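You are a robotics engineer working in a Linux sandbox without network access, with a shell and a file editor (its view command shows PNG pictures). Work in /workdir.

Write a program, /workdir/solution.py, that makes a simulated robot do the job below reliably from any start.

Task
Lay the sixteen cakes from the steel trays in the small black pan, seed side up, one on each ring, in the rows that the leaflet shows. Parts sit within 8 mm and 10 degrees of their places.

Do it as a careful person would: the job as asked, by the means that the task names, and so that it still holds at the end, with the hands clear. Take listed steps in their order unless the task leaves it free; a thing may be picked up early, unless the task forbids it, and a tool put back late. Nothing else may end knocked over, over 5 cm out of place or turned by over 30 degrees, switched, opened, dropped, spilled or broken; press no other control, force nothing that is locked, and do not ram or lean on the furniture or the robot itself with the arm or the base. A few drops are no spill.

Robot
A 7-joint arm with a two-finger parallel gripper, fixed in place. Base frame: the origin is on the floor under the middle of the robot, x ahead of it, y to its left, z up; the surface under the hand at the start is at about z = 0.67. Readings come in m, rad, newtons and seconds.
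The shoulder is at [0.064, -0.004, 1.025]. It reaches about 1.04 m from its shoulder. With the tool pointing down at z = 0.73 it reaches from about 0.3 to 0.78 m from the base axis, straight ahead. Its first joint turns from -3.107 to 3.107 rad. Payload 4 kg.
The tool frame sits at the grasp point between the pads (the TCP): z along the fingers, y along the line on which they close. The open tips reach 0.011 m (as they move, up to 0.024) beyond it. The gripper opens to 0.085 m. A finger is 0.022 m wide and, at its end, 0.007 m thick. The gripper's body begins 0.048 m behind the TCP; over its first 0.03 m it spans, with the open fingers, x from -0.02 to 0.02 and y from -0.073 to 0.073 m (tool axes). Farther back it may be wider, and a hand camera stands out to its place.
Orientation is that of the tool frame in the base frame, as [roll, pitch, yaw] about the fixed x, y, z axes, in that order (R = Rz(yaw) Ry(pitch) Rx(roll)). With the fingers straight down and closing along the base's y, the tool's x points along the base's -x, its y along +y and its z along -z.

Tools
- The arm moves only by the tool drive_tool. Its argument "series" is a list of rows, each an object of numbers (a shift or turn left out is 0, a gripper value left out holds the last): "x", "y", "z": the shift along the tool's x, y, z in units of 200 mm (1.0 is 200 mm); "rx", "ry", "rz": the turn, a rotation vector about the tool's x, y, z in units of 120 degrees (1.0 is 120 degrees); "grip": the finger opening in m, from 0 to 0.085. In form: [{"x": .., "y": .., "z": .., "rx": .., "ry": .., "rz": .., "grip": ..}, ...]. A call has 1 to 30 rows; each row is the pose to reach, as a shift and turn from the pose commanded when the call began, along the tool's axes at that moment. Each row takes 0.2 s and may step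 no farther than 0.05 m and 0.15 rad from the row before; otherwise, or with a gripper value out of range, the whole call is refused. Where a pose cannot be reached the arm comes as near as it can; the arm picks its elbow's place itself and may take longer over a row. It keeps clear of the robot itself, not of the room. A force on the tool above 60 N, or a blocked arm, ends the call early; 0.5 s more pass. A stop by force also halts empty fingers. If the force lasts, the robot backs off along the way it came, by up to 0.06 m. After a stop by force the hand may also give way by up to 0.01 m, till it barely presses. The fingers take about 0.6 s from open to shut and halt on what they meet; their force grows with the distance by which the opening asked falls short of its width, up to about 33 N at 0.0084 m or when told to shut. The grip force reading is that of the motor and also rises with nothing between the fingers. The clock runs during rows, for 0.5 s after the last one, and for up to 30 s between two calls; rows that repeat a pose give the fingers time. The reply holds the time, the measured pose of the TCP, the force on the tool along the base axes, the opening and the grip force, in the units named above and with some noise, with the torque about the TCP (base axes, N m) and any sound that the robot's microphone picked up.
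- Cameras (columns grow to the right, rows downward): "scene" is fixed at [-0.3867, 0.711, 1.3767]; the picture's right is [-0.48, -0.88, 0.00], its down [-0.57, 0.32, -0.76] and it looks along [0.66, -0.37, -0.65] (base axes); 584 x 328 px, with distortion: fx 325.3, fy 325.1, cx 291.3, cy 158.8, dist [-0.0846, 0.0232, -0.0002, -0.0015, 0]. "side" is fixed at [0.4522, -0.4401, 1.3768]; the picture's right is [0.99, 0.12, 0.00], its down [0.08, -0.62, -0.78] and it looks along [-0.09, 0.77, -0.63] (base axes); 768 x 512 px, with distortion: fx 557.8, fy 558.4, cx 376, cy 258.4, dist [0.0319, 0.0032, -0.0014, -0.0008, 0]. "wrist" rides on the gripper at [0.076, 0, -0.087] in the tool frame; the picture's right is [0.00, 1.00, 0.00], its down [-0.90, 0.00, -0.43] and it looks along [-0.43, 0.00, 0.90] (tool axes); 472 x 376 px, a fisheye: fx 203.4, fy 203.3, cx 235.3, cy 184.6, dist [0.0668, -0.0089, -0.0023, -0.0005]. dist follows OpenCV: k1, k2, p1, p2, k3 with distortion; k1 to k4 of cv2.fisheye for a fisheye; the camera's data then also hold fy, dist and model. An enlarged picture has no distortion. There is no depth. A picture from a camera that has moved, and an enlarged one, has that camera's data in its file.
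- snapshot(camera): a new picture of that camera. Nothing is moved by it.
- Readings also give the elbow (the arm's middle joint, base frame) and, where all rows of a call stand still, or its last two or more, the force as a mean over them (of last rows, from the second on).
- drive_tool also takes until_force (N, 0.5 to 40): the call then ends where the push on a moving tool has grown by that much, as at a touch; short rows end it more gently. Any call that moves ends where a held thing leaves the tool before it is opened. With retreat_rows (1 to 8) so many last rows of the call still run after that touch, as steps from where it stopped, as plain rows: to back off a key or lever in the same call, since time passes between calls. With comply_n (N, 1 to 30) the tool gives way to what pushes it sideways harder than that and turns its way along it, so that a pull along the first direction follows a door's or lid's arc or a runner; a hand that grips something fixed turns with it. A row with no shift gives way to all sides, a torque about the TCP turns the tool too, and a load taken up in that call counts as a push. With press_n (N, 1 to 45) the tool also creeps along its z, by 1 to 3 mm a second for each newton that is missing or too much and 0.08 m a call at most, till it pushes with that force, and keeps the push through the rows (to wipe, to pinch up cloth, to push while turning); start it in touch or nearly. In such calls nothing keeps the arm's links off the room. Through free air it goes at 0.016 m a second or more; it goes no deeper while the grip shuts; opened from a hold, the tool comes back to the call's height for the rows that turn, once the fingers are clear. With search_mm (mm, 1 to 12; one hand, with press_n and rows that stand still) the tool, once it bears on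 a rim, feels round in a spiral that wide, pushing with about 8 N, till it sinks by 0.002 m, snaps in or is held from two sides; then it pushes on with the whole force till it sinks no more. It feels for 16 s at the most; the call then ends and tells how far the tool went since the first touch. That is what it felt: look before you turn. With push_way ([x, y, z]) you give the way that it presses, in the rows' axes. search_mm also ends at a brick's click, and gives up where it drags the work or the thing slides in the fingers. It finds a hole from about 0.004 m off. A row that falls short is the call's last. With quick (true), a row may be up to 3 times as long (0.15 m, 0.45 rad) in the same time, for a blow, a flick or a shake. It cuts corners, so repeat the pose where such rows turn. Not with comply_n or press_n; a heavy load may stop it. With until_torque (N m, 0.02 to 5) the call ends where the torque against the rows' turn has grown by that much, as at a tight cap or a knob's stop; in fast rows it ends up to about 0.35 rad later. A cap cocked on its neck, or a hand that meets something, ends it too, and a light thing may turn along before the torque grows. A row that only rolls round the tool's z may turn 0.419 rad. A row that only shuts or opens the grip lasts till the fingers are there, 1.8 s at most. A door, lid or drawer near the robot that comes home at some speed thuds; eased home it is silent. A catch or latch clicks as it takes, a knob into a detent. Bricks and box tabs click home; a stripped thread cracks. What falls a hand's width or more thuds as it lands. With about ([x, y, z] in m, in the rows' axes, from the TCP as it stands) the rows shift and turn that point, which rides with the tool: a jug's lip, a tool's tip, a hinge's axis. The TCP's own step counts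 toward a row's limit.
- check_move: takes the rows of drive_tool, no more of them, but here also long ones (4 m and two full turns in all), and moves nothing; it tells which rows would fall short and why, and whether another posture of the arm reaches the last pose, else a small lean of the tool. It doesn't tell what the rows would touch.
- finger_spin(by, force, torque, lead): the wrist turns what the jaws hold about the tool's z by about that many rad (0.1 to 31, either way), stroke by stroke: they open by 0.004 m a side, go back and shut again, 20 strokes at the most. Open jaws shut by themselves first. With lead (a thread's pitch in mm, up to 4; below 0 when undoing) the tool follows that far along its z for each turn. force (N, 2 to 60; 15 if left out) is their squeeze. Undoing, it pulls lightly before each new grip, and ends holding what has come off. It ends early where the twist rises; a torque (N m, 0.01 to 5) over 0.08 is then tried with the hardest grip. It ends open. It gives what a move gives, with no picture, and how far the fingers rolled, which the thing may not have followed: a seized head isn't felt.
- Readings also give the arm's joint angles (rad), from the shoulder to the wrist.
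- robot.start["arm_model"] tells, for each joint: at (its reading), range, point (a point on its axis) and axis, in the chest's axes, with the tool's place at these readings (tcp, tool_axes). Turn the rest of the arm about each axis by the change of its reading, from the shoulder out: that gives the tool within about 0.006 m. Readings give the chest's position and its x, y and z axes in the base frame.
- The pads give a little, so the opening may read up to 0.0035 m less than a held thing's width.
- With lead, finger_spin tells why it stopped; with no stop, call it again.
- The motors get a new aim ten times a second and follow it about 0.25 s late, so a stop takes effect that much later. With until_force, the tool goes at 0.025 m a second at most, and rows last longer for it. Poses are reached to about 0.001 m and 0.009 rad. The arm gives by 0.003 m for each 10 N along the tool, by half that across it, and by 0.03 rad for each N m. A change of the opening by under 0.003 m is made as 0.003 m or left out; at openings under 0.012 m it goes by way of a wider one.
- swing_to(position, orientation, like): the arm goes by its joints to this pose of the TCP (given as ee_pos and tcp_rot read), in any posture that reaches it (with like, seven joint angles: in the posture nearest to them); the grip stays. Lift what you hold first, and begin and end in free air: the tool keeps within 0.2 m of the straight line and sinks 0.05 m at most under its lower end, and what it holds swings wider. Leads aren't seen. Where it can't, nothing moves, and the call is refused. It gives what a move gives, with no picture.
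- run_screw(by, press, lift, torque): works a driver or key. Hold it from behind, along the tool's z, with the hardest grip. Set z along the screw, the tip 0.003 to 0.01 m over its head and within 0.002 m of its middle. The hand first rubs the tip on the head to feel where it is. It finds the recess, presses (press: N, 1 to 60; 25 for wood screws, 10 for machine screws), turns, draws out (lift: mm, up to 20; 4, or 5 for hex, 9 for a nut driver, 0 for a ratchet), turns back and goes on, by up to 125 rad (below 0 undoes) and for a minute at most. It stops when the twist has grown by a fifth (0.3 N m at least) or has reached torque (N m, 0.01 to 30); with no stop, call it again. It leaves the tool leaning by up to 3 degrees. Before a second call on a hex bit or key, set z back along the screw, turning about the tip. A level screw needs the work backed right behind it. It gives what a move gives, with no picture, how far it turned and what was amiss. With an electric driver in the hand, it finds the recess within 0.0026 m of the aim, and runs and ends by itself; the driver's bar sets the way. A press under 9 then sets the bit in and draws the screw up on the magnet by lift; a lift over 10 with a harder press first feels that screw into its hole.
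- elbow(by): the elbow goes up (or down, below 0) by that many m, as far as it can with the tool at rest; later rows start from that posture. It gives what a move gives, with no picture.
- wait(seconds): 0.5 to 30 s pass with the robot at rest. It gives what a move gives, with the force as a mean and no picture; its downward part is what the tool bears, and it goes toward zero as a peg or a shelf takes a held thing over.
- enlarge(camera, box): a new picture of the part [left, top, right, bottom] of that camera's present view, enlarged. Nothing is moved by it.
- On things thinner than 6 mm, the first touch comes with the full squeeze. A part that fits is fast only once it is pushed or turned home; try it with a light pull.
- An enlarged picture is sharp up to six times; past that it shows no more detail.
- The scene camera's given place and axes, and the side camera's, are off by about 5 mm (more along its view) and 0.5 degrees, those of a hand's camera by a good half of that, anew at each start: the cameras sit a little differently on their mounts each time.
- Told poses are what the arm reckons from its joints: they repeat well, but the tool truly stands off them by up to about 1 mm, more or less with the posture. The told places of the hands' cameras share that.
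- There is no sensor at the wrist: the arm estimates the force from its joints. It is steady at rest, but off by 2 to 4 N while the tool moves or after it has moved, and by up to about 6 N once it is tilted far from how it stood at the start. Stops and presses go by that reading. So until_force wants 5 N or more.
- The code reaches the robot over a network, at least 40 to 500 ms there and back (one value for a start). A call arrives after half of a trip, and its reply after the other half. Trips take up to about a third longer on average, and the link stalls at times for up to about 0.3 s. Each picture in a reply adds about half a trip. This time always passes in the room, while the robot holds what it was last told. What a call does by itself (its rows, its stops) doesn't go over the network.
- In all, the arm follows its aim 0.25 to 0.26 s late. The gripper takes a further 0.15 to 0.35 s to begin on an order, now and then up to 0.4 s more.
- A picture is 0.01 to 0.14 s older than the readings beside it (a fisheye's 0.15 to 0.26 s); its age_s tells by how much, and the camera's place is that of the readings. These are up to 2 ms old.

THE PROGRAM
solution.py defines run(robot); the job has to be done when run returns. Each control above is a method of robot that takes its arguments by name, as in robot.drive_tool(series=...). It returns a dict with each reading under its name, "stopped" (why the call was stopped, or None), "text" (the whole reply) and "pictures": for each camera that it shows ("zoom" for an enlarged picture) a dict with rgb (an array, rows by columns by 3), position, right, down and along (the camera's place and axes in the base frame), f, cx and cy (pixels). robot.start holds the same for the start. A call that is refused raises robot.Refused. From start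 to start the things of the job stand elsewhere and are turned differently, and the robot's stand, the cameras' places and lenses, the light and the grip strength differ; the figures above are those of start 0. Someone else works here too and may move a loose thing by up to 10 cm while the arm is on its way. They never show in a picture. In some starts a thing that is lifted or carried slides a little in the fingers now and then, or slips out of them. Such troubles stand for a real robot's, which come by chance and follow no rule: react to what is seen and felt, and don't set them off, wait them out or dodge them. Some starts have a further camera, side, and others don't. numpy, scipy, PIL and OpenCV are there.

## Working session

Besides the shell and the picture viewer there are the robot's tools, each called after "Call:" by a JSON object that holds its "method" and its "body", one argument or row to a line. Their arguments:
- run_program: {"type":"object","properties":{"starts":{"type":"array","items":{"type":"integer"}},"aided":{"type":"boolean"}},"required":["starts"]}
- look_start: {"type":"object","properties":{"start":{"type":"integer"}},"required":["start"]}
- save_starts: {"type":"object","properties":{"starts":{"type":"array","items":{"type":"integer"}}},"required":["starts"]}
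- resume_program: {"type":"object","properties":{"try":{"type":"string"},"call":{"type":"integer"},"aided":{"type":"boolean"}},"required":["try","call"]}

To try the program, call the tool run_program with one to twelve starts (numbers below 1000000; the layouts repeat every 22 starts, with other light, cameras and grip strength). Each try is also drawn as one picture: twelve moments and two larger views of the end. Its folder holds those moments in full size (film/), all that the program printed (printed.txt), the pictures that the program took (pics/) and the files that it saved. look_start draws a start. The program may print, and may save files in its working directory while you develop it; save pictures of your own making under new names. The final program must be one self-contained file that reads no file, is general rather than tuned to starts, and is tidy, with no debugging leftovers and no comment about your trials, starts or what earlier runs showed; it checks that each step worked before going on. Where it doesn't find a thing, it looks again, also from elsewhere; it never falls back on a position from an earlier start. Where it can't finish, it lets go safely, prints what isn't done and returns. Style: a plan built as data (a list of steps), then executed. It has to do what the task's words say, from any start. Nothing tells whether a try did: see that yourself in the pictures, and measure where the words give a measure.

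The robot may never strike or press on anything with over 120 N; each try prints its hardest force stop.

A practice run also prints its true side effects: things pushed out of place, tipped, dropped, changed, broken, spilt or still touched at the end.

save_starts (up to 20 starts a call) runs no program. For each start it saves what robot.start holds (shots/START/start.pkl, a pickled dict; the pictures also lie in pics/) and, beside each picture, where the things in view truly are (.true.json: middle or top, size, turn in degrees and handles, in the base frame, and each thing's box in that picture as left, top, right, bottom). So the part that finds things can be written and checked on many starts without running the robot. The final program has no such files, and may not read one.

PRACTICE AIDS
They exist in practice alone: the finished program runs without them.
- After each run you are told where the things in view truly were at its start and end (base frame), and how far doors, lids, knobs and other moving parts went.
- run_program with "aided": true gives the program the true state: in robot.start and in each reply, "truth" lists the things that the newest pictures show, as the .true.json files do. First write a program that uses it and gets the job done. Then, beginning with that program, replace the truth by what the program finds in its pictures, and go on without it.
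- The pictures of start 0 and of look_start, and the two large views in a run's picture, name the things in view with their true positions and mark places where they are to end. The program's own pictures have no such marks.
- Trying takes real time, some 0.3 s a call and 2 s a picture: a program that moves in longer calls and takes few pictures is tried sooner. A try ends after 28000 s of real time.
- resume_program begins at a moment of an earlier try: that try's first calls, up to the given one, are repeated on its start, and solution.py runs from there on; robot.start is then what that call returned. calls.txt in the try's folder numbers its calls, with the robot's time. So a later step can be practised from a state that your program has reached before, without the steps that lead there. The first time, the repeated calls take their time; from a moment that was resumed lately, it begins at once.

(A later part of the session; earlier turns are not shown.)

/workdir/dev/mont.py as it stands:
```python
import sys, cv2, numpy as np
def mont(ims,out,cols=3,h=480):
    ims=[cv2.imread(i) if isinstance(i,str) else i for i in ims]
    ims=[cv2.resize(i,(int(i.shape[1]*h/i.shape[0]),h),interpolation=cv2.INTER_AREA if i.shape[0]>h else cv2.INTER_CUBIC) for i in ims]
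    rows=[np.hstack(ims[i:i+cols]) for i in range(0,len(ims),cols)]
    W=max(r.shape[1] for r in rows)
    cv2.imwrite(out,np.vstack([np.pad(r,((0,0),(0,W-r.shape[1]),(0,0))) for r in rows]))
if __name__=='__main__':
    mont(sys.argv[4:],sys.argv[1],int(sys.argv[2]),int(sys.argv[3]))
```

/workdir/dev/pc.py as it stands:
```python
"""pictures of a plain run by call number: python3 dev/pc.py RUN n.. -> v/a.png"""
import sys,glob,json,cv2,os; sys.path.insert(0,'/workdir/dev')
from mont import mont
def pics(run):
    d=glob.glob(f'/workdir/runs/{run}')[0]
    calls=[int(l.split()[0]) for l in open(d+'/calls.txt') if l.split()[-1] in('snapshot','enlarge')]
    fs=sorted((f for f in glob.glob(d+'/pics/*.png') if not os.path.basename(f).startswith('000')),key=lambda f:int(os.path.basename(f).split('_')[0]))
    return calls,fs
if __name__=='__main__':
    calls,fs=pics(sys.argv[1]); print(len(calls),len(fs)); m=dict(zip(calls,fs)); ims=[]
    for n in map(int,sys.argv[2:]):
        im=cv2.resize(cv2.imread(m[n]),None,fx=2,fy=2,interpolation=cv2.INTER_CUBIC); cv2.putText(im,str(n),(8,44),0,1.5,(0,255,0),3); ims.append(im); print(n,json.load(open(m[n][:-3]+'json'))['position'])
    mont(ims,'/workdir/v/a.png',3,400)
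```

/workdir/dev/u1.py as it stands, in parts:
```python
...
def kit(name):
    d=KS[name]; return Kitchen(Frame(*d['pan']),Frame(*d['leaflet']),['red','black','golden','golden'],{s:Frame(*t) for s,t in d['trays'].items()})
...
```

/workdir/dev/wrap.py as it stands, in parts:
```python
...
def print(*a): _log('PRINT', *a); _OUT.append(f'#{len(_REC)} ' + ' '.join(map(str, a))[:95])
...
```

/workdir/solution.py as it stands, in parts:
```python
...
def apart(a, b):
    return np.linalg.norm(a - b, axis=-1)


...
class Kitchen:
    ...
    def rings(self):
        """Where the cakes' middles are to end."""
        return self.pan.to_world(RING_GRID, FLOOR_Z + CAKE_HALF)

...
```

View /workdir/v/endp.png

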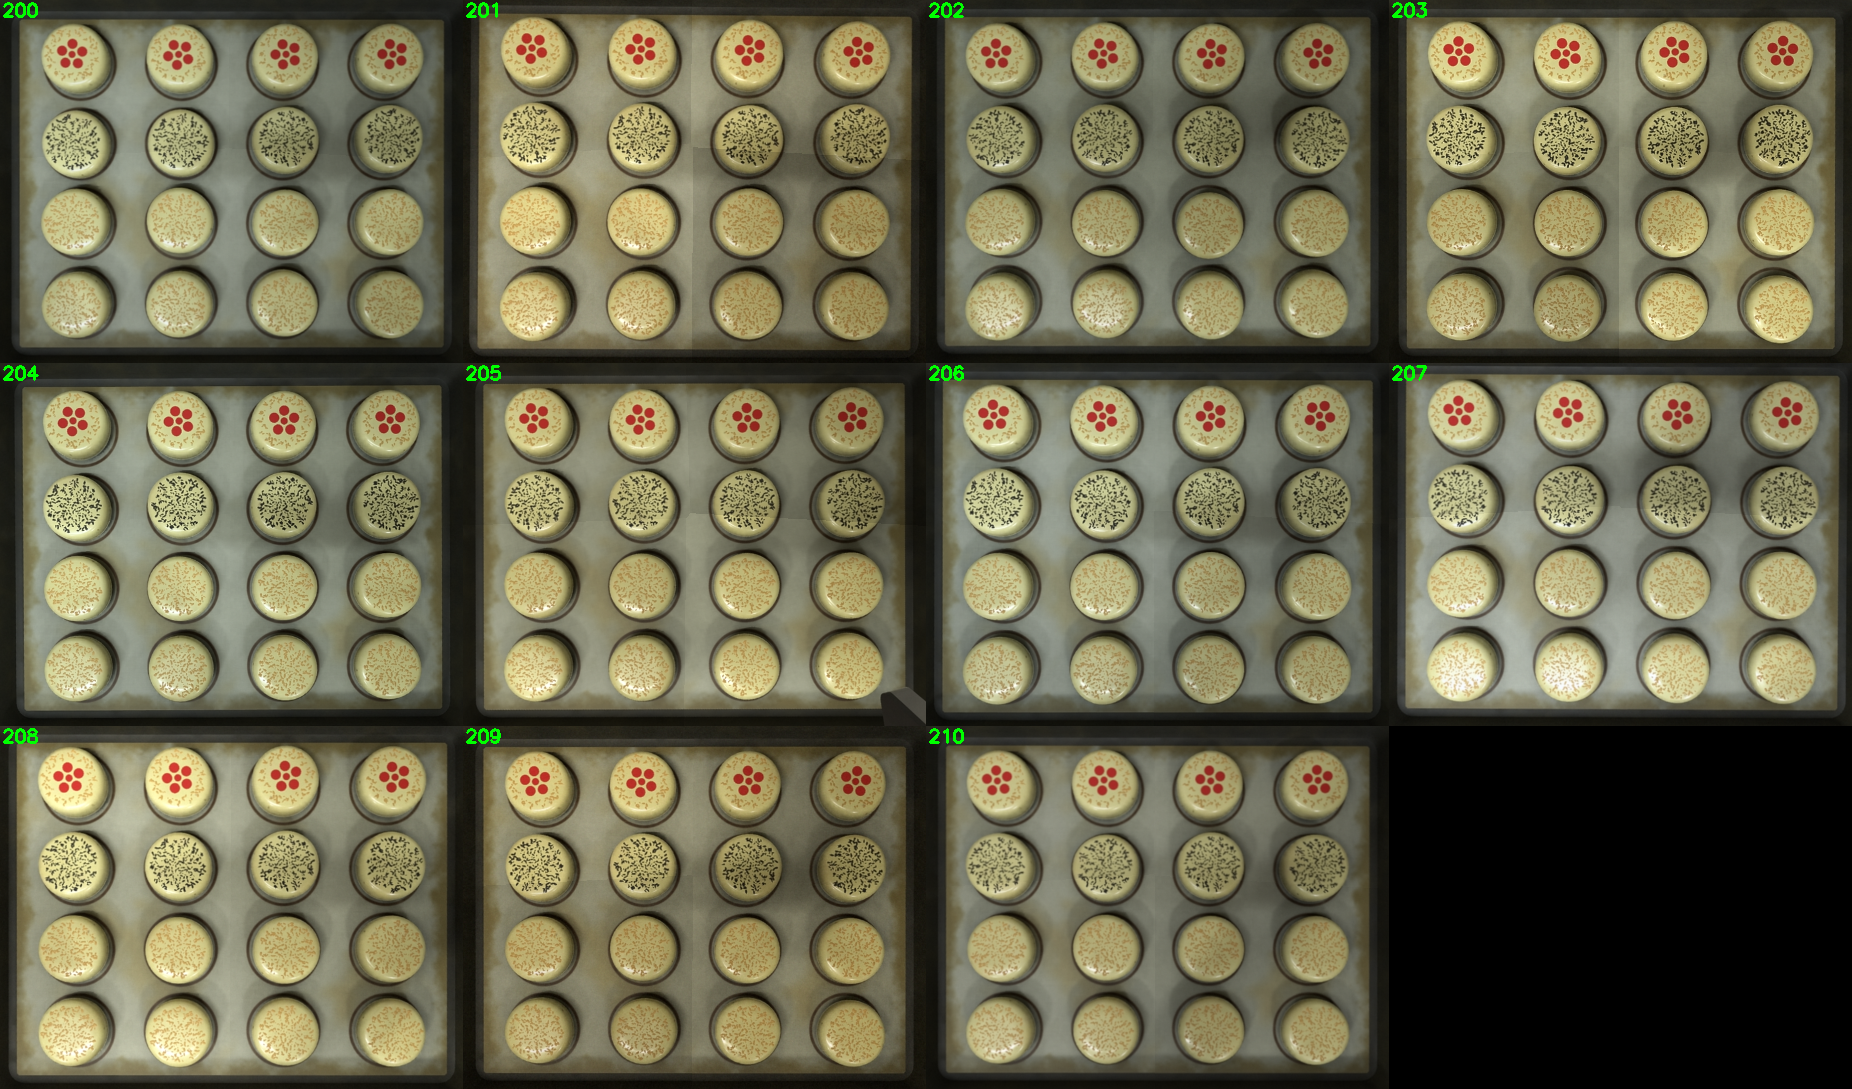

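Call:
{"method": "run_program", "body": {
  "starts": [211,212,213,214,215,216,217,218,219,220,221]
}}

```text
start 211: the program ran to its end; ended at 770 s after 417 calls; force stops 0; side effects: none; picture: runs/037_start211/film.png
truly, at the start (base frame, m): red stamped cake middle [0.069, 0.599, 0.683], turned 0.0 degrees; red stamped cake middle [0.501, 0.122, 0.683], turned -155.0 degrees; red stamped cake middle [0.65, 0.169, 0.683], turned -75.0 degrees; red stamped cake middle [0.114, 0.752, 0.683], turned -11.0 degrees; black sesame cake middle [0.55, 0.171, 0.683], turned 160.0 degrees; black sesame cake middle [0.021, 0.553, 0.683], turned -36.0 degrees; black sesame cake middle [0.697, 0.218, 0.683], turned -132.0 degrees; black sesame cake middle [0.064, 0.704, 0.683], turned 155.0 degrees; golden sesame cake middle [-0.034, 0.61, 0.683], turned -137.0 degrees; golden sesame cake middle [0.606, 0.12, 0.683], turned -143.0 degrees; golden sesame cake middle [0.166, 0.696, 0.683], turned 11.0 degrees; golden sesame cake middle [0.641, 0.271, 0.683], turned 15.0 degrees; golden sesame cake middle [0.558, 0.068, 0.683], turned -47.0 degrees; golden sesame cake middle [0.015, 0.658, 0.683], turned 96.0 degrees; golden sesame cake middle [0.595, 0.221, 0.683], turned -142.0 degrees; golden sesame cake middle [0.118, 0.649, 0.683], turned 43.0 degrees
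truly, at the end (base frame, m): red stamped cake middle [0.348, 0.52, 0.683], turned -10.0 degrees; red stamped cake middle [0.407, 0.461, 0.683], turned -94.0 degrees; red stamped cake middle [0.467, 0.402, 0.683], turned -15.0 degrees; red stamped cake middle [0.288, 0.579, 0.683], turned -33.0 degrees; black sesame cake middle [0.361, 0.414, 0.683], turned -160.0 degrees; black sesame cake middle [0.301, 0.473, 0.683], turned 41.0 degrees; black sesame cake middle [0.42, 0.355, 0.683], turned -93.0 degrees; black sesame cake middle [0.24, 0.535, 0.683], turned 25.0 degrees; golden sesame cake middle [0.148, 0.439, 0.683], turned -106.0 degrees; golden sesame cake middle [0.327, 0.263, 0.683], turned -48.0 degrees; golden sesame cake middle [0.208, 0.38, 0.683], turned 121.0 degrees; golden sesame cake middle [0.374, 0.309, 0.683], turned -179.0 degrees; golden sesame cake middle [0.268, 0.321, 0.683], turned -7.0 degrees; golden sesame cake middle [0.195, 0.487, 0.683], turned 147.0 degrees; golden sesame cake middle [0.314, 0.367, 0.683], turned -91.0 degrees; golden sesame cake middle [0.254, 0.427, 0.683], turned 23.0 degrees
Done: all sixteen cakes lie on their rings, seed side up.

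start 212: the program ran to its end; ended at 728 s after 399 calls; force stops 0; side effects: none; picture: runs/037_start212/film.png
truly, at the start (base frame, m): red stamped cake middle [0.131, 0.594, 0.683], turned -1.0 degrees; red stamped cake middle [0.525, 0.072, 0.683], turned -145.0 degrees; red stamped cake middle [0.663, 0.144, 0.683], turned -66.0 degrees; red stamped cake middle [0.177, 0.745, 0.683], turned -12.0 degrees; black sesame cake middle [0.564, 0.128, 0.683], turned 170.0 degrees; black sesame cake middle [0.083, 0.548, 0.683], turned -37.0 degrees; black sesame cake middle [0.701, 0.199, 0.683], turned -123.0 degrees; black sesame cake middle [0.128, 0.698, 0.683], turned 154.0 degrees; golden sesame cake middle [0.029, 0.605, 0.683], turned -137.0 degrees; golden sesame cake middle [0.628, 0.088, 0.683], turned -133.0 degrees; golden sesame cake middle [0.229, 0.69, 0.683], turned 11.0 degrees; golden sesame cake middle [0.637, 0.243, 0.683], turned 25.0 degrees; golden sesame cake middle [0.59, 0.028, 0.683], turned -37.0 degrees; golden sesame cake middle [0.078, 0.653, 0.683], turned 96.0 degrees; golden sesame cake middle [0.6, 0.186, 0.683], turned -132.0 degrees; golden sesame cake middle [0.181, 0.643, 0.683], turned 43.0 degrees
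truly, at the end (base frame, m): red stamped cake middle [0.383, 0.485, 0.683], turned -11.0 degrees; red stamped cake middle [0.443, 0.425, 0.683], turned -85.0 degrees; red stamped cake middle [0.501, 0.366, 0.683], turned -5.0 degrees; red stamped cake middle [0.324, 0.544, 0.683], turned -62.0 degrees; black sesame cake middle [0.397, 0.379, 0.683], turned -143.0 degrees; black sesame cake middle [0.336, 0.438, 0.683], turned 156.0 degrees; black sesame cake middle [0.456, 0.32, 0.683], turned -103.0 degrees; black sesame cake middle [0.277, 0.497, 0.683], turned -95.0 degrees; golden sesame cake middle [0.183, 0.404, 0.683], turned -77.0 degrees; golden sesame cake middle [0.362, 0.226, 0.683], turned -32.0 degrees; golden sesame cake middle [0.243, 0.345, 0.683], turned -109.0 degrees; golden sesame cake middle [0.409, 0.273, 0.683], turned -161.0 degrees; golden sesame cake middle [0.302, 0.286, 0.683], turned -17.0 degrees; golden sesame cake middle [0.23, 0.451, 0.683], turned 76.0 degrees; golden sesame cake middle [0.349, 0.332, 0.683], turned -101.0 degrees; golden sesame cake middle [0.289, 0.392, 0.683], turned 13.0 degrees
lay_on_ring failed: a cake isn't seen where it should be
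Done: all sixteen cakes lie on their rings, seed side up.

start 213: the program ran to its end; ended at 682 s after 374 calls; force stops 0; side effects: none; picture: runs/037_start213/film.png
truly, at the start (base frame, m): red stamped cake middle [0.194, 0.508, 0.683], turned 0.0 degrees; red stamped cake middle [0.596, 0.064, 0.683], turned -153.0 degrees; red stamped cake middle [0.743, 0.116, 0.683], turned -74.0 degrees; red stamped cake middle [0.239, 0.661, 0.683], turned -11.0 degrees; black sesame cake middle [0.643, 0.114, 0.683], turned 162.0 degrees; black sesame cake middle [0.147, 0.462, 0.683], turned -36.0 degrees; black sesame cake middle [0.789, 0.165, 0.683], turned -131.0 degrees; black sesame cake middle [0.19, 0.613, 0.683], turned 155.0 degrees; golden sesame cake middle [0.092, 0.518, 0.683], turned -136.0 degrees; golden sesame cake middle [0.701, 0.065, 0.683], turned -141.0 degrees; golden sesame cake middle [0.291, 0.605, 0.683], turned 12.0 degrees; golden sesame cake middle [0.731, 0.217, 0.683], turned 17.0 degrees; golden sesame cake middle [0.654, 0.012, 0.683], turned -45.0 degrees; golden sesame cake middle [0.141, 0.567, 0.683], turned 96.0 degrees; golden sesame cake middle [0.687, 0.166, 0.683], turned -141.0 degrees; golden sesame cake middle [0.244, 0.558, 0.683], turned 43.0 degrees
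truly, at the end (base frame, m): red stamped cake middle [0.453, 0.415, 0.683], turned 0.0 degrees; red stamped cake middle [0.513, 0.355, 0.683], turned -83.0 degrees; red stamped cake middle [0.572, 0.296, 0.683], turned -14.0 degrees; red stamped cake middle [0.394, 0.474, 0.683], turned -22.0 degrees; black sesame cake middle [0.467, 0.308, 0.683], turned -179.0 degrees; black sesame cake middle [0.407, 0.367, 0.683], turned 29.0 degrees; black sesame cake middle [0.526, 0.249, 0.683], turned -61.0 degrees; black sesame cake middle [0.348, 0.427, 0.683], turned 159.0 degrees; golden sesame cake middle [0.254, 0.333, 0.683], turned -157.0 degrees; golden sesame cake middle [0.432, 0.154, 0.683], turned -70.0 degrees; golden sesame cake middle [0.313, 0.274, 0.683], turned -78.0 degrees; golden sesame cake middle [0.48, 0.202, 0.683], turned -16.0 degrees; golden sesame cake middle [0.373, 0.214, 0.683], turned -25.0 degrees; golden sesame cake middle [0.301, 0.38, 0.683], turned 66.0 degrees; golden sesame cake middle [0.42, 0.262, 0.683], turned -121.0 degrees; golden sesame cake middle [0.362, 0.321, 0.683], turned 4.0 degrees
Done: all sixteen cakes lie on their rings, seed side up.

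start 214: the program ran to its end; ended at 807 s after 472 calls; force stops 0; side effects: none; picture: runs/037_start214/film.png
truly, at the start (base frame, m): red stamped cake middle [0.173, 0.564, 0.683], turned 3.0 degrees; red stamped cake middle [0.55, 0.12, 0.683], turned -157.0 degrees; red stamped cake middle [0.7, 0.16, 0.683], turned -78.0 degrees; red stamped cake middle [0.211, 0.719, 0.683], turned -9.0 degrees; black sesame cake middle [0.6, 0.166, 0.683], turned 157.0 degrees; black sesame cake middle [0.127, 0.516, 0.683], turned -34.0 degrees; black sesame cake middle [0.749, 0.206, 0.683], turned -135.0 degrees; black sesame cake middle [0.164, 0.669, 0.683], turned 157.0 degrees; golden sesame cake middle [0.07, 0.57, 0.683], turned -134.0 degrees; golden sesame cake middle [0.654, 0.113, 0.683], turned -146.0 degrees; golden sesame cake middle [0.265, 0.666, 0.683], turned 14.0 degrees; golden sesame cake middle [0.696, 0.263, 0.683], turned 13.0 degrees; golden sesame cake middle [0.604, 0.063, 0.683], turned -50.0 degrees; golden sesame cake middle [0.117, 0.621, 0.683], turned 99.0 degrees; golden sesame cake middle [0.648, 0.215, 0.683], turned -145.0 degrees; golden sesame cake middle [0.22, 0.617, 0.683], turned 46.0 degrees
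truly, at the end (base frame, m): red stamped cake middle [0.453, 0.486, 0.683], turned 2.0 degrees; red stamped cake middle [0.513, 0.426, 0.683], turned -96.0 degrees; red stamped cake middle [0.573, 0.367, 0.683], turned -20.0 degrees; red stamped cake middle [0.393, 0.545, 0.683], turned -28.0 degrees; black sesame cake middle [0.466, 0.379, 0.683], turned -168.0 degrees; black sesame cake middle [0.406, 0.439, 0.683], turned 34.0 degrees; black sesame cake middle [0.527, 0.321, 0.683], turned -56.0 degrees; black sesame cake middle [0.349, 0.499, 0.683], turned -4.0 degrees; golden sesame cake middle [0.254, 0.405, 0.683], turned -113.0 degrees; golden sesame cake middle [0.432, 0.227, 0.683], turned -52.0 degrees; golden sesame cake middle [0.315, 0.346, 0.683], turned -106.0 degrees; golden sesame cake middle [0.479, 0.274, 0.683], turned -156.0 degrees; golden sesame cake middle [0.372, 0.285, 0.683], turned -19.0 degrees; golden sesame cake middle [0.3, 0.452, 0.683], turned 77.0 degrees; golden sesame cake middle [0.419, 0.332, 0.683], turned -101.0 degrees; golden sesame cake middle [0.36, 0.392, 0.683], turned 16.0 degrees
Done: all sixteen cakes lie on their rings, seed side up.

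start 215: the program ran to its end; ended at 920 s after 427 calls; force stops 0; side effects: none; picture: runs/037_start215/film.png
truly, at the start (base frame, m): red stamped cake middle [0.238, 0.479, 0.683], turned -1.0 degrees; red stamped cake middle [0.635, 0.013, 0.683], turned -159.0 degrees; red stamped cake middle [0.786, 0.051, 0.683], turned -79.0 degrees; red stamped cake middle [0.284, 0.631, 0.683], turned -12.0 degrees; black sesame cake middle [0.686, 0.059, 0.683], turned 156.0 degrees; black sesame cake middle [0.19, 0.434, 0.683], turned -37.0 degrees; black sesame cake middle [0.836, 0.096, 0.683], turned -136.0 degrees; black sesame cake middle [0.235, 0.584, 0.683], turned 154.0 degrees; golden sesame cake middle [0.136, 0.49, 0.683], turned -137.0 degrees; golden sesame cake middle [0.739, 0.005, 0.683], turned -147.0 degrees; golden sesame cake middle [0.336, 0.575, 0.683], turned 11.0 degrees; golden sesame cake middle [0.784, 0.153, 0.683], turned 11.0 degrees; golden sesame cake middle [0.688, -0.044, 0.683], turned -51.0 degrees; golden sesame cake middle [0.185, 0.539, 0.683], turned 96.0 degrees; golden sesame cake middle [0.735, 0.106, 0.683], turned -146.0 degrees; golden sesame cake middle [0.288, 0.529, 0.683], turned 43.0 degrees
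truly, at the end (base frame, m): red stamped cake middle [0.525, 0.414, 0.683], turned 10.0 degrees; red stamped cake middle [0.585, 0.355, 0.683], turned -90.0 degrees; red stamped cake middle [0.644, 0.296, 0.683], turned -59.0 degrees; red stamped cake middle [0.466, 0.474, 0.683], turned -11.0 degrees; black sesame cake middle [0.539, 0.309, 0.683], turned -175.0 degrees; black sesame cake middle [0.419, 0.426, 0.683], turned 78.0 degrees; black sesame cake middle [0.597, 0.249, 0.683], turned -58.0 degrees; black sesame cake middle [0.477, 0.366, 0.683], turned 179.0 degrees; golden sesame cake middle [0.326, 0.334, 0.683], turned -168.0 degrees; golden sesame cake middle [0.503, 0.155, 0.683], turned 15.0 degrees; golden sesame cake middle [0.385, 0.274, 0.683], turned 57.0 degrees; golden sesame cake middle [0.55, 0.202, 0.683], turned 161.0 degrees; golden sesame cake middle [0.444, 0.214, 0.683], turned -31.0 degrees; golden sesame cake middle [0.373, 0.38, 0.683], turned 75.0 degrees; golden sesame cake middle [0.491, 0.26, 0.683], turned -115.0 degrees; golden sesame cake middle [0.432, 0.321, 0.683], turned 12.0 degrees
Done: all sixteen cakes lie on their rings, seed side up.

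start 216: the program ran to its end; ended at 931 s after 503 calls; force stops 0; side effects: none; picture: runs/037_start216/film.png
truly, at the start (base frame, m): red stamped cake middle [0.235, 0.471, 0.683], turned 3.0 degrees; red stamped cake middle [0.653, -0.022, 0.683], turned -146.0 degrees; red stamped cake middle [0.792, 0.047, 0.683], turned -67.0 degrees; red stamped cake middle [0.271, 0.626, 0.683], turned -8.0 degrees; black sesame cake middle [0.694, 0.033, 0.683], turned 169.0 degrees; black sesame cake middle [0.189, 0.423, 0.683], turned -33.0 degrees; black sesame cake middle [0.832, 0.102, 0.683], turned -124.0 degrees; black sesame cake middle [0.225, 0.576, 0.683], turned 158.0 degrees; golden sesame cake middle [0.132, 0.476, 0.683], turned -133.0 degrees; golden sesame cake middle [0.757, -0.008, 0.683], turned -134.0 degrees; golden sesame cake middle [0.326, 0.574, 0.683], turned 14.0 degrees; golden sesame cake middle [0.768, 0.147, 0.683], turned 24.0 degrees; golden sesame cake middle [0.717, -0.067, 0.683], turned -38.0 degrees; golden sesame cake middle [0.178, 0.528, 0.683], turned 99.0 degrees; golden sesame cake middle [0.73, 0.09, 0.683], turned -133.0 degrees; golden sesame cake middle [0.282, 0.524, 0.683], turned 46.0 degrees
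truly, at the end (base frame, m): red stamped cake middle [0.489, 0.38, 0.683], turned 16.0 degrees; red stamped cake middle [0.548, 0.32, 0.683], turned -87.0 degrees; red stamped cake middle [0.608, 0.26, 0.683], turned -23.0 degrees; red stamped cake middle [0.429, 0.44, 0.683], turned -19.0 degrees; black sesame cake middle [0.503, 0.273, 0.683], turned -171.0 degrees; black sesame cake middle [0.441, 0.331, 0.683], turned 102.0 degrees; black sesame cake middle [0.56, 0.213, 0.683], turned 126.0 degrees; black sesame cake middle [0.383, 0.392, 0.683], turned 144.0 degrees; golden sesame cake middle [0.289, 0.298, 0.683], turned -173.0 degrees; golden sesame cake middle [0.468, 0.12, 0.683], turned -80.0 degrees; golden sesame cake middle [0.348, 0.239, 0.683], turned -126.0 degrees; golden sesame cake middle [0.515, 0.167, 0.683], turned 154.0 degrees; golden sesame cake middle [0.407, 0.179, 0.683], turned -76.0 degrees; golden sesame cake middle [0.337, 0.346, 0.683], turned 70.0 degrees; golden sesame cake middle [0.455, 0.227, 0.683], turned -121.0 degrees; golden sesame cake middle [0.395, 0.286, 0.683], turned -1.0 degrees
lay_on_ring failed: a cake isn't seen where it should be
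Done: all sixteen cakes lie on their rings, seed side up.

start 217: the program ran to its end; ended at 827 s after 425 calls; force stops 0; side effects: none; picture: runs/037_start217/film.png
truly, at the start (base frame, m): red stamped cake middle [0.64, -0.038, 0.683], turned -89.0 degrees; red stamped cake middle [0.263, -0.506, 0.683], turned 109.0 degrees; red stamped cake middle [0.294, -0.659, 0.683], turned -172.0 degrees; red stamped cake middle [0.793, -0.079, 0.683], turned -100.0 degrees; black sesame cake middle [0.306, -0.56, 0.683], turned 64.0 degrees; black sesame cake middle [0.593, 0.008, 0.683], turned -125.0 degrees; black sesame cake middle [0.337, -0.711, 0.683], turned 131.0 degrees; black sesame cake middle [0.745, -0.031, 0.683], turned 66.0 degrees; golden sesame cake middle [0.648, 0.064, 0.683], turned 135.0 degrees; golden sesame cake middle [0.25, -0.61, 0.683], turned 121.0 degrees; golden sesame cake middle [0.739, -0.133, 0.683], turned -77.0 degrees; golden sesame cake middle [0.396, -0.661, 0.683], turned -81.0 degrees; golden sesame cake middle [0.203, -0.556, 0.683], turned -143.0 degrees; golden sesame cake middle [0.698, 0.017, 0.683], turned 8.0 degrees; golden sesame cake middle [0.352, -0.61, 0.683], turned 122.0 degrees; golden sesame cake middle [0.691, -0.087, 0.683], turned -45.0 degrees
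truly, at the end (base frame, m): red stamped cake middle [0.555, -0.312, 0.683], turned -98.0 degrees; red stamped cake middle [0.496, -0.372, 0.683], turned 178.0 degrees; red stamped cake middle [0.437, -0.431, 0.683], turned -116.0 degrees; red stamped cake middle [0.615, -0.254, 0.683], turned -140.0 degrees; black sesame cake middle [0.449, -0.325, 0.683], turned 113.0 degrees; black sesame cake middle [0.568, -0.205, 0.683], turned -46.0 degrees; black sesame cake middle [0.389, -0.384, 0.683], turned -72.0 degrees; black sesame cake middle [0.509, -0.266, 0.683], turned -104.0 degrees; golden sesame cake middle [0.476, -0.113, 0.683], turned 134.0 degrees; golden sesame cake middle [0.297, -0.291, 0.683], turned 24.0 degrees; golden sesame cake middle [0.416, -0.173, 0.683], turned 172.0 degrees; golden sesame cake middle [0.342, -0.337, 0.683], turned -70.0 degrees; golden sesame cake middle [0.356, -0.231, 0.683], turned -106.0 degrees; golden sesame cake middle [0.522, -0.159, 0.683], turned -3.0 degrees; golden sesame cake middle [0.403, -0.279, 0.683], turned 172.0 degrees; golden sesame cake middle [0.462, -0.219, 0.683], turned -64.0 degrees
lay_on_ring failed: there is no cake between the fingers
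Done: all sixteen cakes lie on their rings, seed side up.

start 218: the program ran to its end; ended at 858 s after 374 calls; force stops 0; side effects: none; picture: runs/037_start218/film.png
truly, at the start (base frame, m): red stamped cake middle [0.167, 0.621, 0.683], turned 0.0 degrees; red stamped cake middle [0.534, 0.168, 0.683], turned -162.0 degrees; red stamped cake middle [0.687, 0.196, 0.683], turned -83.0 degrees; red stamped cake middle [0.211, 0.773, 0.683], turned -11.0 degrees; black sesame cake middle [0.589, 0.21, 0.683], turned 152.0 degrees; black sesame cake middle [0.12, 0.574, 0.683], turned -36.0 degrees; black sesame cake middle [0.741, 0.237, 0.683], turned -140.0 degrees; black sesame cake middle [0.162, 0.725, 0.683], turned 155.0 degrees; golden sesame cake middle [0.065, 0.63, 0.683], turned -136.0 degrees; golden sesame cake middle [0.638, 0.153, 0.683], turned -151.0 degrees; golden sesame cake middle [0.264, 0.718, 0.683], turned 12.0 degrees; golden sesame cake middle [0.692, 0.298, 0.683], turned 8.0 degrees; golden sesame cake middle [0.583, 0.107, 0.683], turned -55.0 degrees; golden sesame cake middle [0.113, 0.679, 0.683], turned 97.0 degrees; golden sesame cake middle [0.64, 0.254, 0.683], turned -150.0 degrees; golden sesame cake middle [0.217, 0.671, 0.683], turned 44.0 degrees
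truly, at the end (base frame, m): red stamped cake middle [0.419, 0.521, 0.683], turned 0.0 degrees; red stamped cake middle [0.478, 0.461, 0.683], turned -93.0 degrees; red stamped cake middle [0.537, 0.401, 0.683], turned -24.0 degrees; red stamped cake middle [0.359, 0.579, 0.683], turned -71.0 degrees; black sesame cake middle [0.431, 0.414, 0.683], turned -168.0 degrees; black sesame cake middle [0.313, 0.533, 0.683], turned -127.0 degrees; black sesame cake middle [0.491, 0.355, 0.683], turned -60.0 degrees; black sesame cake middle [0.372, 0.474, 0.683], turned -67.0 degrees; golden sesame cake middle [0.219, 0.439, 0.683], turned -116.0 degrees; golden sesame cake middle [0.398, 0.261, 0.683], turned 62.0 degrees; golden sesame cake middle [0.279, 0.381, 0.683], turned 132.0 degrees; golden sesame cake middle [0.444, 0.308, 0.683], turned -156.0 degrees; golden sesame cake middle [0.339, 0.32, 0.683], turned -25.0 degrees; golden sesame cake middle [0.267, 0.487, 0.683], turned 76.0 degrees; golden sesame cake middle [0.385, 0.367, 0.683], turned -110.0 degrees; golden sesame cake middle [0.326, 0.427, 0.683], turned 14.0 degrees
Done: all sixteen cakes lie on their rings, seed side up.

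start 219: the program ran to its end; ended at 728 s after 409 calls; force stops 0; side effects: none; picture: runs/037_start219/film.png
truly, at the start (base frame, m): red stamped cake middle [0.235, 0.548, 0.683], turned 1.0 degrees; red stamped cake middle [0.609, 0.051, 0.683], turned -162.0 degrees; red stamped cake middle [0.762, 0.079, 0.683], turned -83.0 degrees; red stamped cake middle [0.278, 0.701, 0.683], turned -10.0 degrees; black sesame cake middle [0.663, 0.093, 0.683], turned 153.0 degrees; black sesame cake middle [0.188, 0.502, 0.683], turned -36.0 degrees; black sesame cake middle [0.815, 0.121, 0.683], turned -140.0 degrees; black sesame cake middle [0.229, 0.653, 0.683], turned 156.0 degrees; golden sesame cake middle [0.133, 0.557, 0.683], turned -136.0 degrees; golden sesame cake middle [0.713, 0.036, 0.683], turned -150.0 degrees; golden sesame cake middle [0.331, 0.647, 0.683], turned 12.0 degrees; golden sesame cake middle [0.766, 0.181, 0.683], turned 8.0 degrees; golden sesame cake middle [0.658, -0.01, 0.683], turned -54.0 degrees; golden sesame cake middle [0.181, 0.607, 0.683], turned 97.0 degrees; golden sesame cake middle [0.714, 0.138, 0.683], turned -149.0 degrees; golden sesame cake middle [0.284, 0.599, 0.683], turned 44.0 degrees
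truly, at the end (base frame, m): red stamped cake middle [0.489, 0.451, 0.683], turned 0.0 degrees; red stamped cake middle [0.548, 0.391, 0.683], turned -93.0 degrees; red stamped cake middle [0.608, 0.332, 0.683], turned -52.0 degrees; red stamped cake middle [0.43, 0.51, 0.683], turned -29.0 degrees; black sesame cake middle [0.502, 0.344, 0.683], turned -178.0 degrees; black sesame cake middle [0.441, 0.402, 0.683], turned 12.0 degrees; black sesame cake middle [0.56, 0.285, 0.683], turned -61.0 degrees; black sesame cake middle [0.382, 0.463, 0.683], turned 156.0 degrees; golden sesame cake middle [0.288, 0.369, 0.683], turned -166.0 degrees; golden sesame cake middle [0.466, 0.192, 0.683], turned -37.0 degrees; golden sesame cake middle [0.349, 0.311, 0.683], turned -119.0 degrees; golden sesame cake middle [0.516, 0.239, 0.683], turned -17.0 degrees; golden sesame cake middle [0.408, 0.25, 0.683], turned -23.0 degrees; golden sesame cake middle [0.336, 0.416, 0.683], turned 77.0 degrees; golden sesame cake middle [0.455, 0.298, 0.683], turned -120.0 degrees; golden sesame cake middle [0.396, 0.358, 0.683], turned 5.0 degrees
Done: all sixteen cakes lie on their rings, seed side up.

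start 220: the program ran to its end; ended at 707 s after 389 calls; force stops 0; side effects: none; picture: runs/037_start220/film.png
truly, at the start (base frame, m): red stamped cake middle [0.083, 0.544, 0.683], turned 2.0 degrees; red stamped cake middle [0.451, 0.074, 0.683], turned -162.0 degrees; red stamped cake middle [0.604, 0.104, 0.683], turned -82.0 degrees; red stamped cake middle [0.121, 0.698, 0.683], turned -9.0 degrees; black sesame cake middle [0.505, 0.117, 0.683], turned 153.0 degrees; black sesame cake middle [0.037, 0.496, 0.683], turned -34.0 degrees; black sesame cake middle [0.657, 0.146, 0.683], turned -139.0 degrees; black sesame cake middle [0.074, 0.648, 0.683], turned 157.0 degrees; golden sesame cake middle [-0.02, 0.55, 0.683], turned -134.0 degrees; golden sesame cake middle [0.555, 0.06, 0.683], turned -150.0 degrees; golden sesame cake middle [0.176, 0.645, 0.683], turned 14.0 degrees; golden sesame cake middle [0.608, 0.206, 0.683], turned 8.0 degrees; golden sesame cake middle [0.501, 0.014, 0.683], turned -54.0 degrees; golden sesame cake middle [0.027, 0.601, 0.683], turned 99.0 degrees; golden sesame cake middle [0.556, 0.162, 0.683], turned -149.0 degrees; golden sesame cake middle [0.13, 0.596, 0.683], turned 45.0 degrees
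truly, at the end (base frame, m): red stamped cake middle [0.348, 0.45, 0.683], turned -7.0 degrees; red stamped cake middle [0.407, 0.391, 0.683], turned -92.0 degrees; red stamped cake middle [0.466, 0.33, 0.683], turned -22.0 degrees; red stamped cake middle [0.288, 0.509, 0.683], turned -19.0 degrees; black sesame cake middle [0.36, 0.343, 0.683], turned -168.0 degrees; black sesame cake middle [0.301, 0.403, 0.683], turned 111.0 degrees; black sesame cake middle [0.42, 0.284, 0.683], turned -99.0 degrees; black sesame cake middle [0.242, 0.463, 0.683], turned -10.0 degrees; golden sesame cake middle [0.148, 0.369, 0.683], turned -103.0 degrees; golden sesame cake middle [0.326, 0.19, 0.683], turned 13.0 degrees; golden sesame cake middle [0.207, 0.31, 0.683], turned -57.0 degrees; golden sesame cake middle [0.373, 0.238, 0.683], turned -98.0 degrees; golden sesame cake middle [0.267, 0.25, 0.683], turned -14.0 degrees; golden sesame cake middle [0.195, 0.415, 0.683], turned 151.0 degrees; golden sesame cake middle [0.314, 0.297, 0.683], turned -109.0 degrees; golden sesame cake middle [0.253, 0.357, 0.683], turned 26.0 degrees
Done: all sixteen cakes lie on their rings, seed side up.

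start 221: the program ran to its end; ended at 858 s after 452 calls; force stops 0; side effects: none; picture: runs/037_start221/film.png
truly, at the start (base frame, m): red stamped cake middle [0.234, 0.483, 0.683], turned -3.0 degrees; red stamped cake middle [0.65, 0.051, 0.683], turned -170.0 degrees; red stamped cake middle [0.805, 0.058, 0.683], turned -91.0 degrees; red stamped cake middle [0.287, 0.633, 0.683], turned -14.0 degrees; black sesame cake middle [0.709, 0.085, 0.683], turned 145.0 degrees; black sesame cake middle [0.184, 0.439, 0.683], turned -39.0 degrees; black sesame cake middle [0.863, 0.092, 0.683], turned -148.0 degrees; black sesame cake middle [0.235, 0.587, 0.683], turned 152.0 degrees; golden sesame cake middle [0.132, 0.498, 0.683], turned -139.0 degrees; golden sesame cake middle [0.75, 0.022, 0.683], turned -158.0 degrees; golden sesame cake middle [0.336, 0.574, 0.683], turned 8.0 degrees; golden sesame cake middle [0.823, 0.158, 0.683], turned 0.0 degrees; golden sesame cake middle [0.69, -0.016, 0.683], turned -62.0 degrees; golden sesame cake middle [0.184, 0.544, 0.683], turned 93.0 degrees; golden sesame cake middle [0.766, 0.122, 0.683], turned -157.0 degrees; golden sesame cake middle [0.286, 0.53, 0.683], turned 40.0 degrees
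truly, at the end (base frame, m): red stamped cake middle [0.489, 0.38, 0.683], turned -3.0 degrees; red stamped cake middle [0.548, 0.319, 0.683], turned -90.0 degrees; red stamped cake middle [0.607, 0.26, 0.683], turned -41.0 degrees; red stamped cake middle [0.43, 0.438, 0.683], turned -26.0 degrees; black sesame cake middle [0.502, 0.273, 0.683], turned -176.0 degrees; black sesame cake middle [0.44, 0.331, 0.683], turned 62.0 degrees; black sesame cake middle [0.56, 0.214, 0.683], turned 114.0 degrees; black sesame cake middle [0.382, 0.392, 0.683], turned 136.0 degrees; golden sesame cake middle [0.29, 0.298, 0.683], turned -169.0 degrees; golden sesame cake middle [0.514, 0.166, 0.683], turned -95.0 degrees; golden sesame cake middle [0.348, 0.239, 0.683], turned -132.0 degrees; golden sesame cake middle [0.467, 0.119, 0.683], turned -58.0 degrees; golden sesame cake middle [0.408, 0.179, 0.683], turned -32.0 degrees; golden sesame cake middle [0.336, 0.345, 0.683], turned 63.0 degrees; golden sesame cake middle [0.455, 0.226, 0.683], turned -29.0 degrees; golden sesame cake middle [0.395, 0.285, 0.683], turned 11.0 degrees
lay_on_ring failed: a cake isn't seen where it should be
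Done: all sixteen cakes lie on their rings, seed side up.
```

```bash
cd /workdir && md5sum solution.py runs/037_start221/solution.py && python3 dev/endp.py '032*' && cp v/endp.png v/e32.png && python3 dev/endp.py '037*' && python3 - <<'E'
import cv2,numpy as np
a=np.vstack([cv2.imread('/workdir/v/endp.png'),cv2.imread('/workdir/v/e32.png')])
cv2.imwrite('/workdir/v/a.png',cv2.resize(a,None,fx=.72,fy=.72,interpolation=cv2.INTER_AREA))
# true end places (from the replies) of the two tries with the largest visible misses, against the ring grid
import sys; sys.path.insert(0,'/workdir/dev')
from u1 import *
for lay,P in (('112',[[.346,.495],[.407,.436],[.362,.393]]),('101',[[.24,.535],[.327,.263]]),('114',[[.382,.225],[.398,.121]]),('115',[[.347,.238],[.466,.119]]),('116',[[.275,.568],[.288,.462]])):
    print(lay,[round(1e3*apart(kit(lay).rings[:,:2],np.array(p)).min(),1) for p in P])
E
```

```text
50a2b55587152c472cf018cf8c65c21e  solution.py
50a2b55587152c472cf018cf8c65c21e  runs/037_start221/solution.py
112 [np.float64(4.7), np.float64(3.7), np.float64(1.1)]
101 [np.float64(2.8), np.float64(1.8)]
114 [np.float64(2.7), np.float64(2.4)]
115 [np.float64(1.7), np.float64(1.9)]
116 [np.float64(2.7), np.float64(2.2)]
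```

View /workdir/v/a.png

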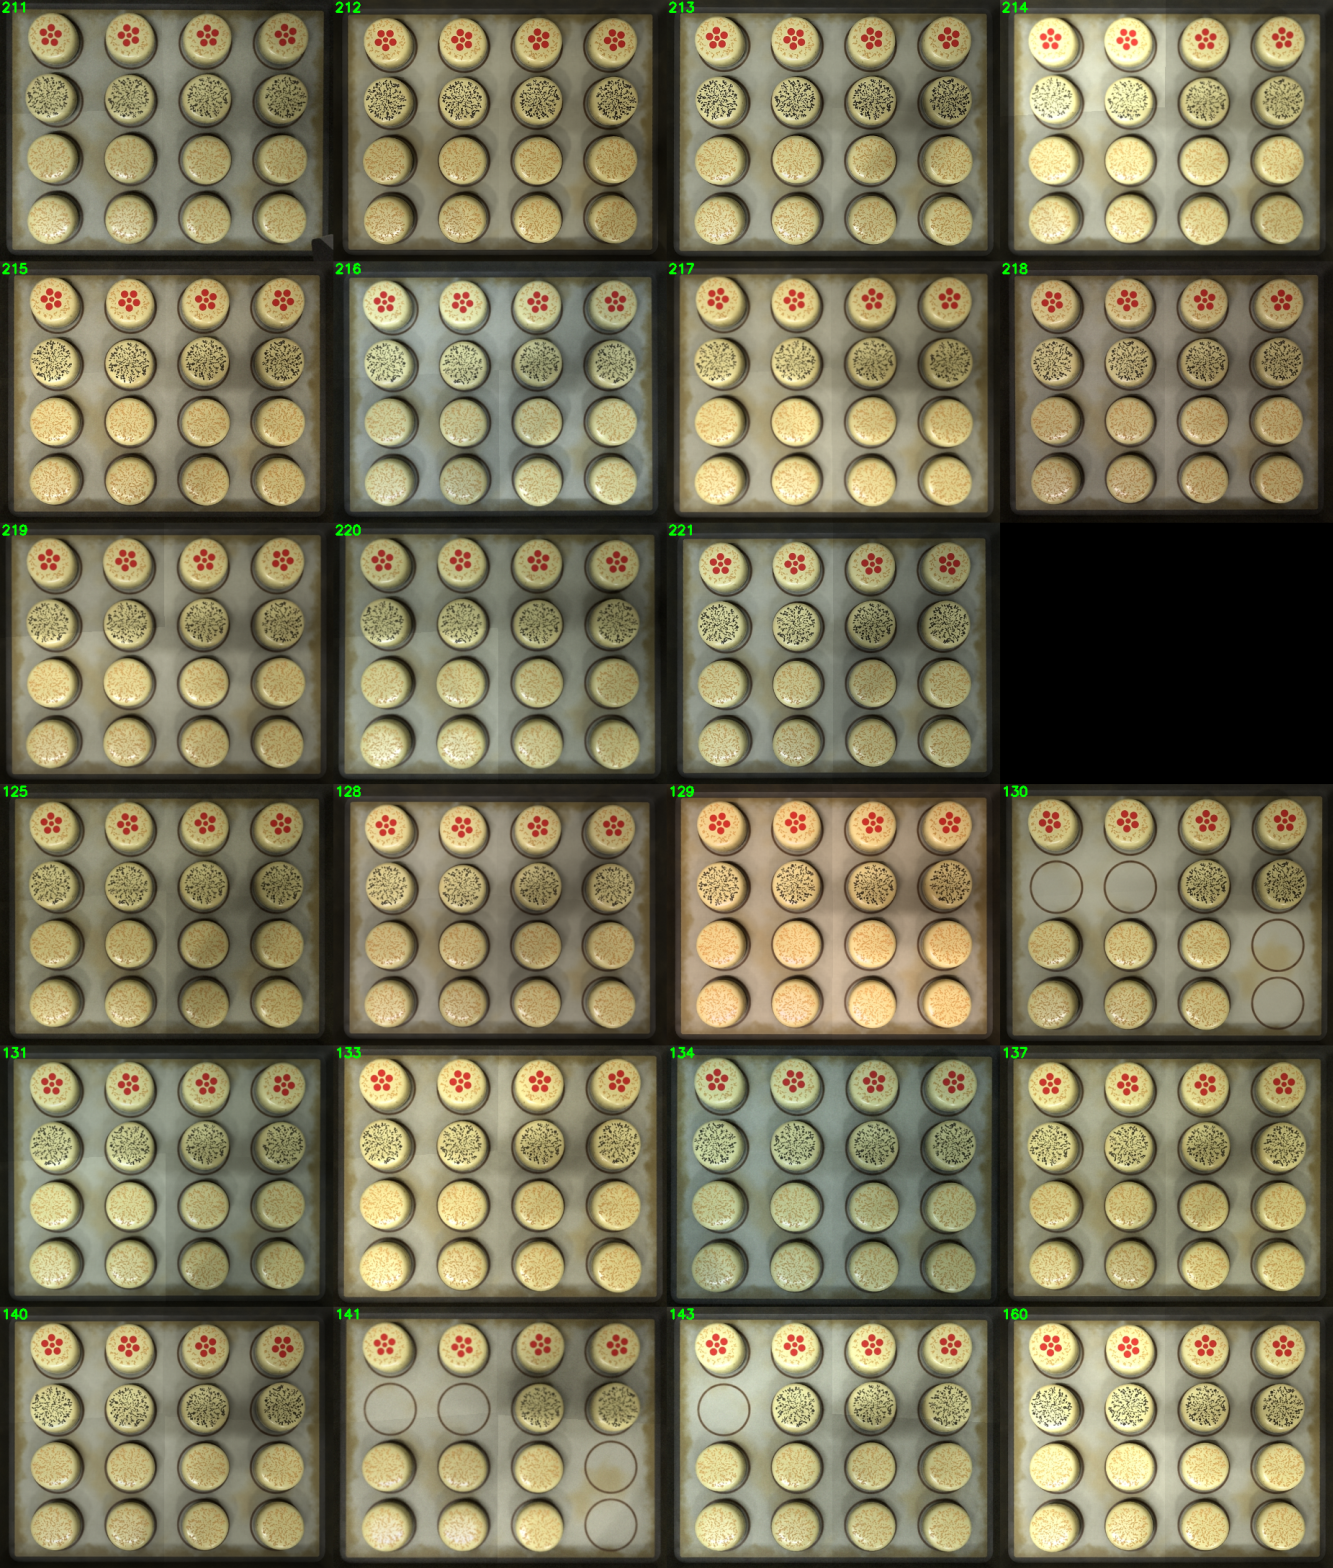

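```bash
cd /workdir && python3 - <<'E'
import sys,cv2; sys.path.insert(0,'dev')
import pc; from mont import mont
ims=[]
def add(run,n,m):
    im=cv2.resize(cv2.imread(m[n]),(472,376)); cv2.putText(im,f'{run[-3:]} #{n}',(4,24),0,.8,(0,255,0),2); ims.append(im)
for run in ('032_start130','032_start141','036_start203','037_start217'):
    calls,fs=pc.pics(run); m=dict(zip(calls,fs)); kinds={int(l.split()[0]):l.split()[-1] for l in open(f'runs/{run}/calls.txt')}
    sv=[n for n in calls if kinds[n]=='snapshot' and all(kinds.get(n+i)=='enlarge' for i in range(1,5))]; print(run,'pan views',sv,'of',len(kinds))
    snaps=[n for n in calls if kinds[n]=='snapshot']
    if run<'036': add(run,sv[-1],m)
    else:
        i=snaps.index(sv[1])
        for n in snaps[i-3:i-1]: add(run,n,m)
mont(ims,'v/a.png',3,340)
E
```

```text
032_start130 pan views [17, 328, 395] of 410
032_start141 pan views [19, 304, 374] of 389
036_start203 pan views [19, 244, 418, 525, 565] of 595
037_start217 pan views [19, 177, 340, 410] of 425
```

View /workdir/v/a.png

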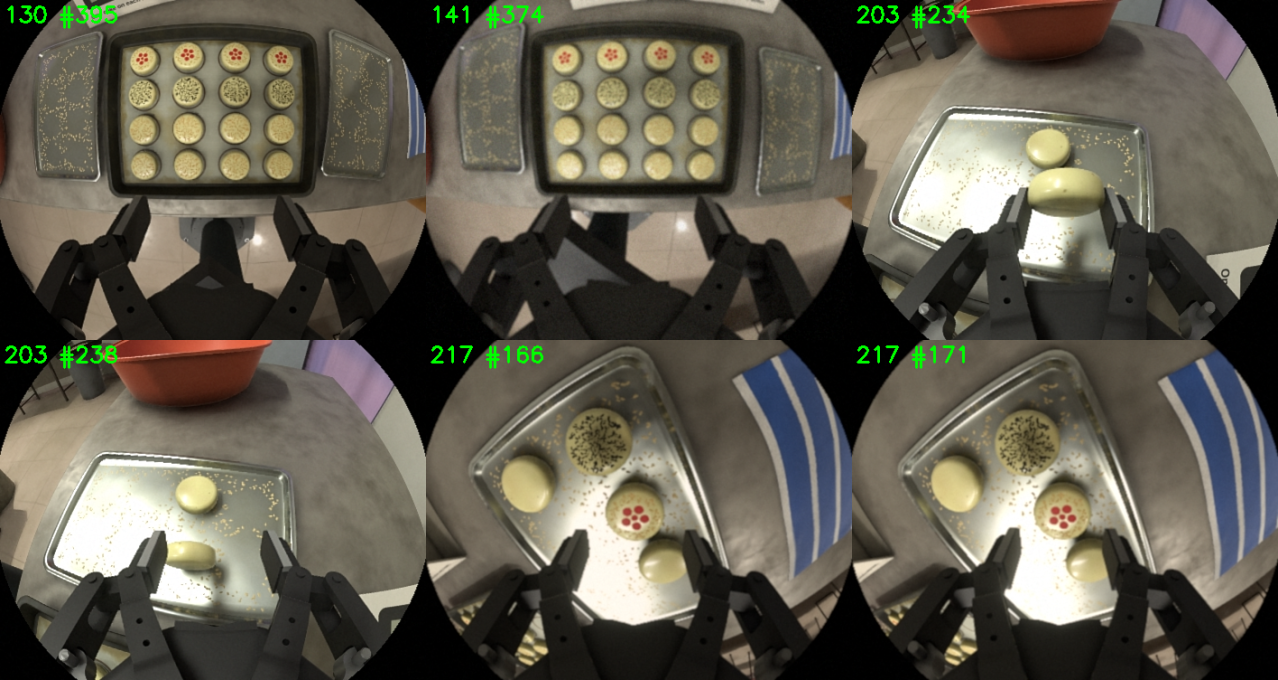

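```bash
cd /workdir && md5sum solution.py dev/final_036.py && wc -l solution.py && python3 -c "import ast;ast.parse(open('solution.py').read());import solution;print('run' in dir(solution))" && grep -nE "open\(|imread|imwrite|np\.load|pickle|truth|\.save\(" solution.py | head
```

```text
50a2b55587152c472cf018cf8c65c21e  solution.py
50a2b55587152c472cf018cf8c65c21e  dev/final_036.py
1658 solution.py
True
```

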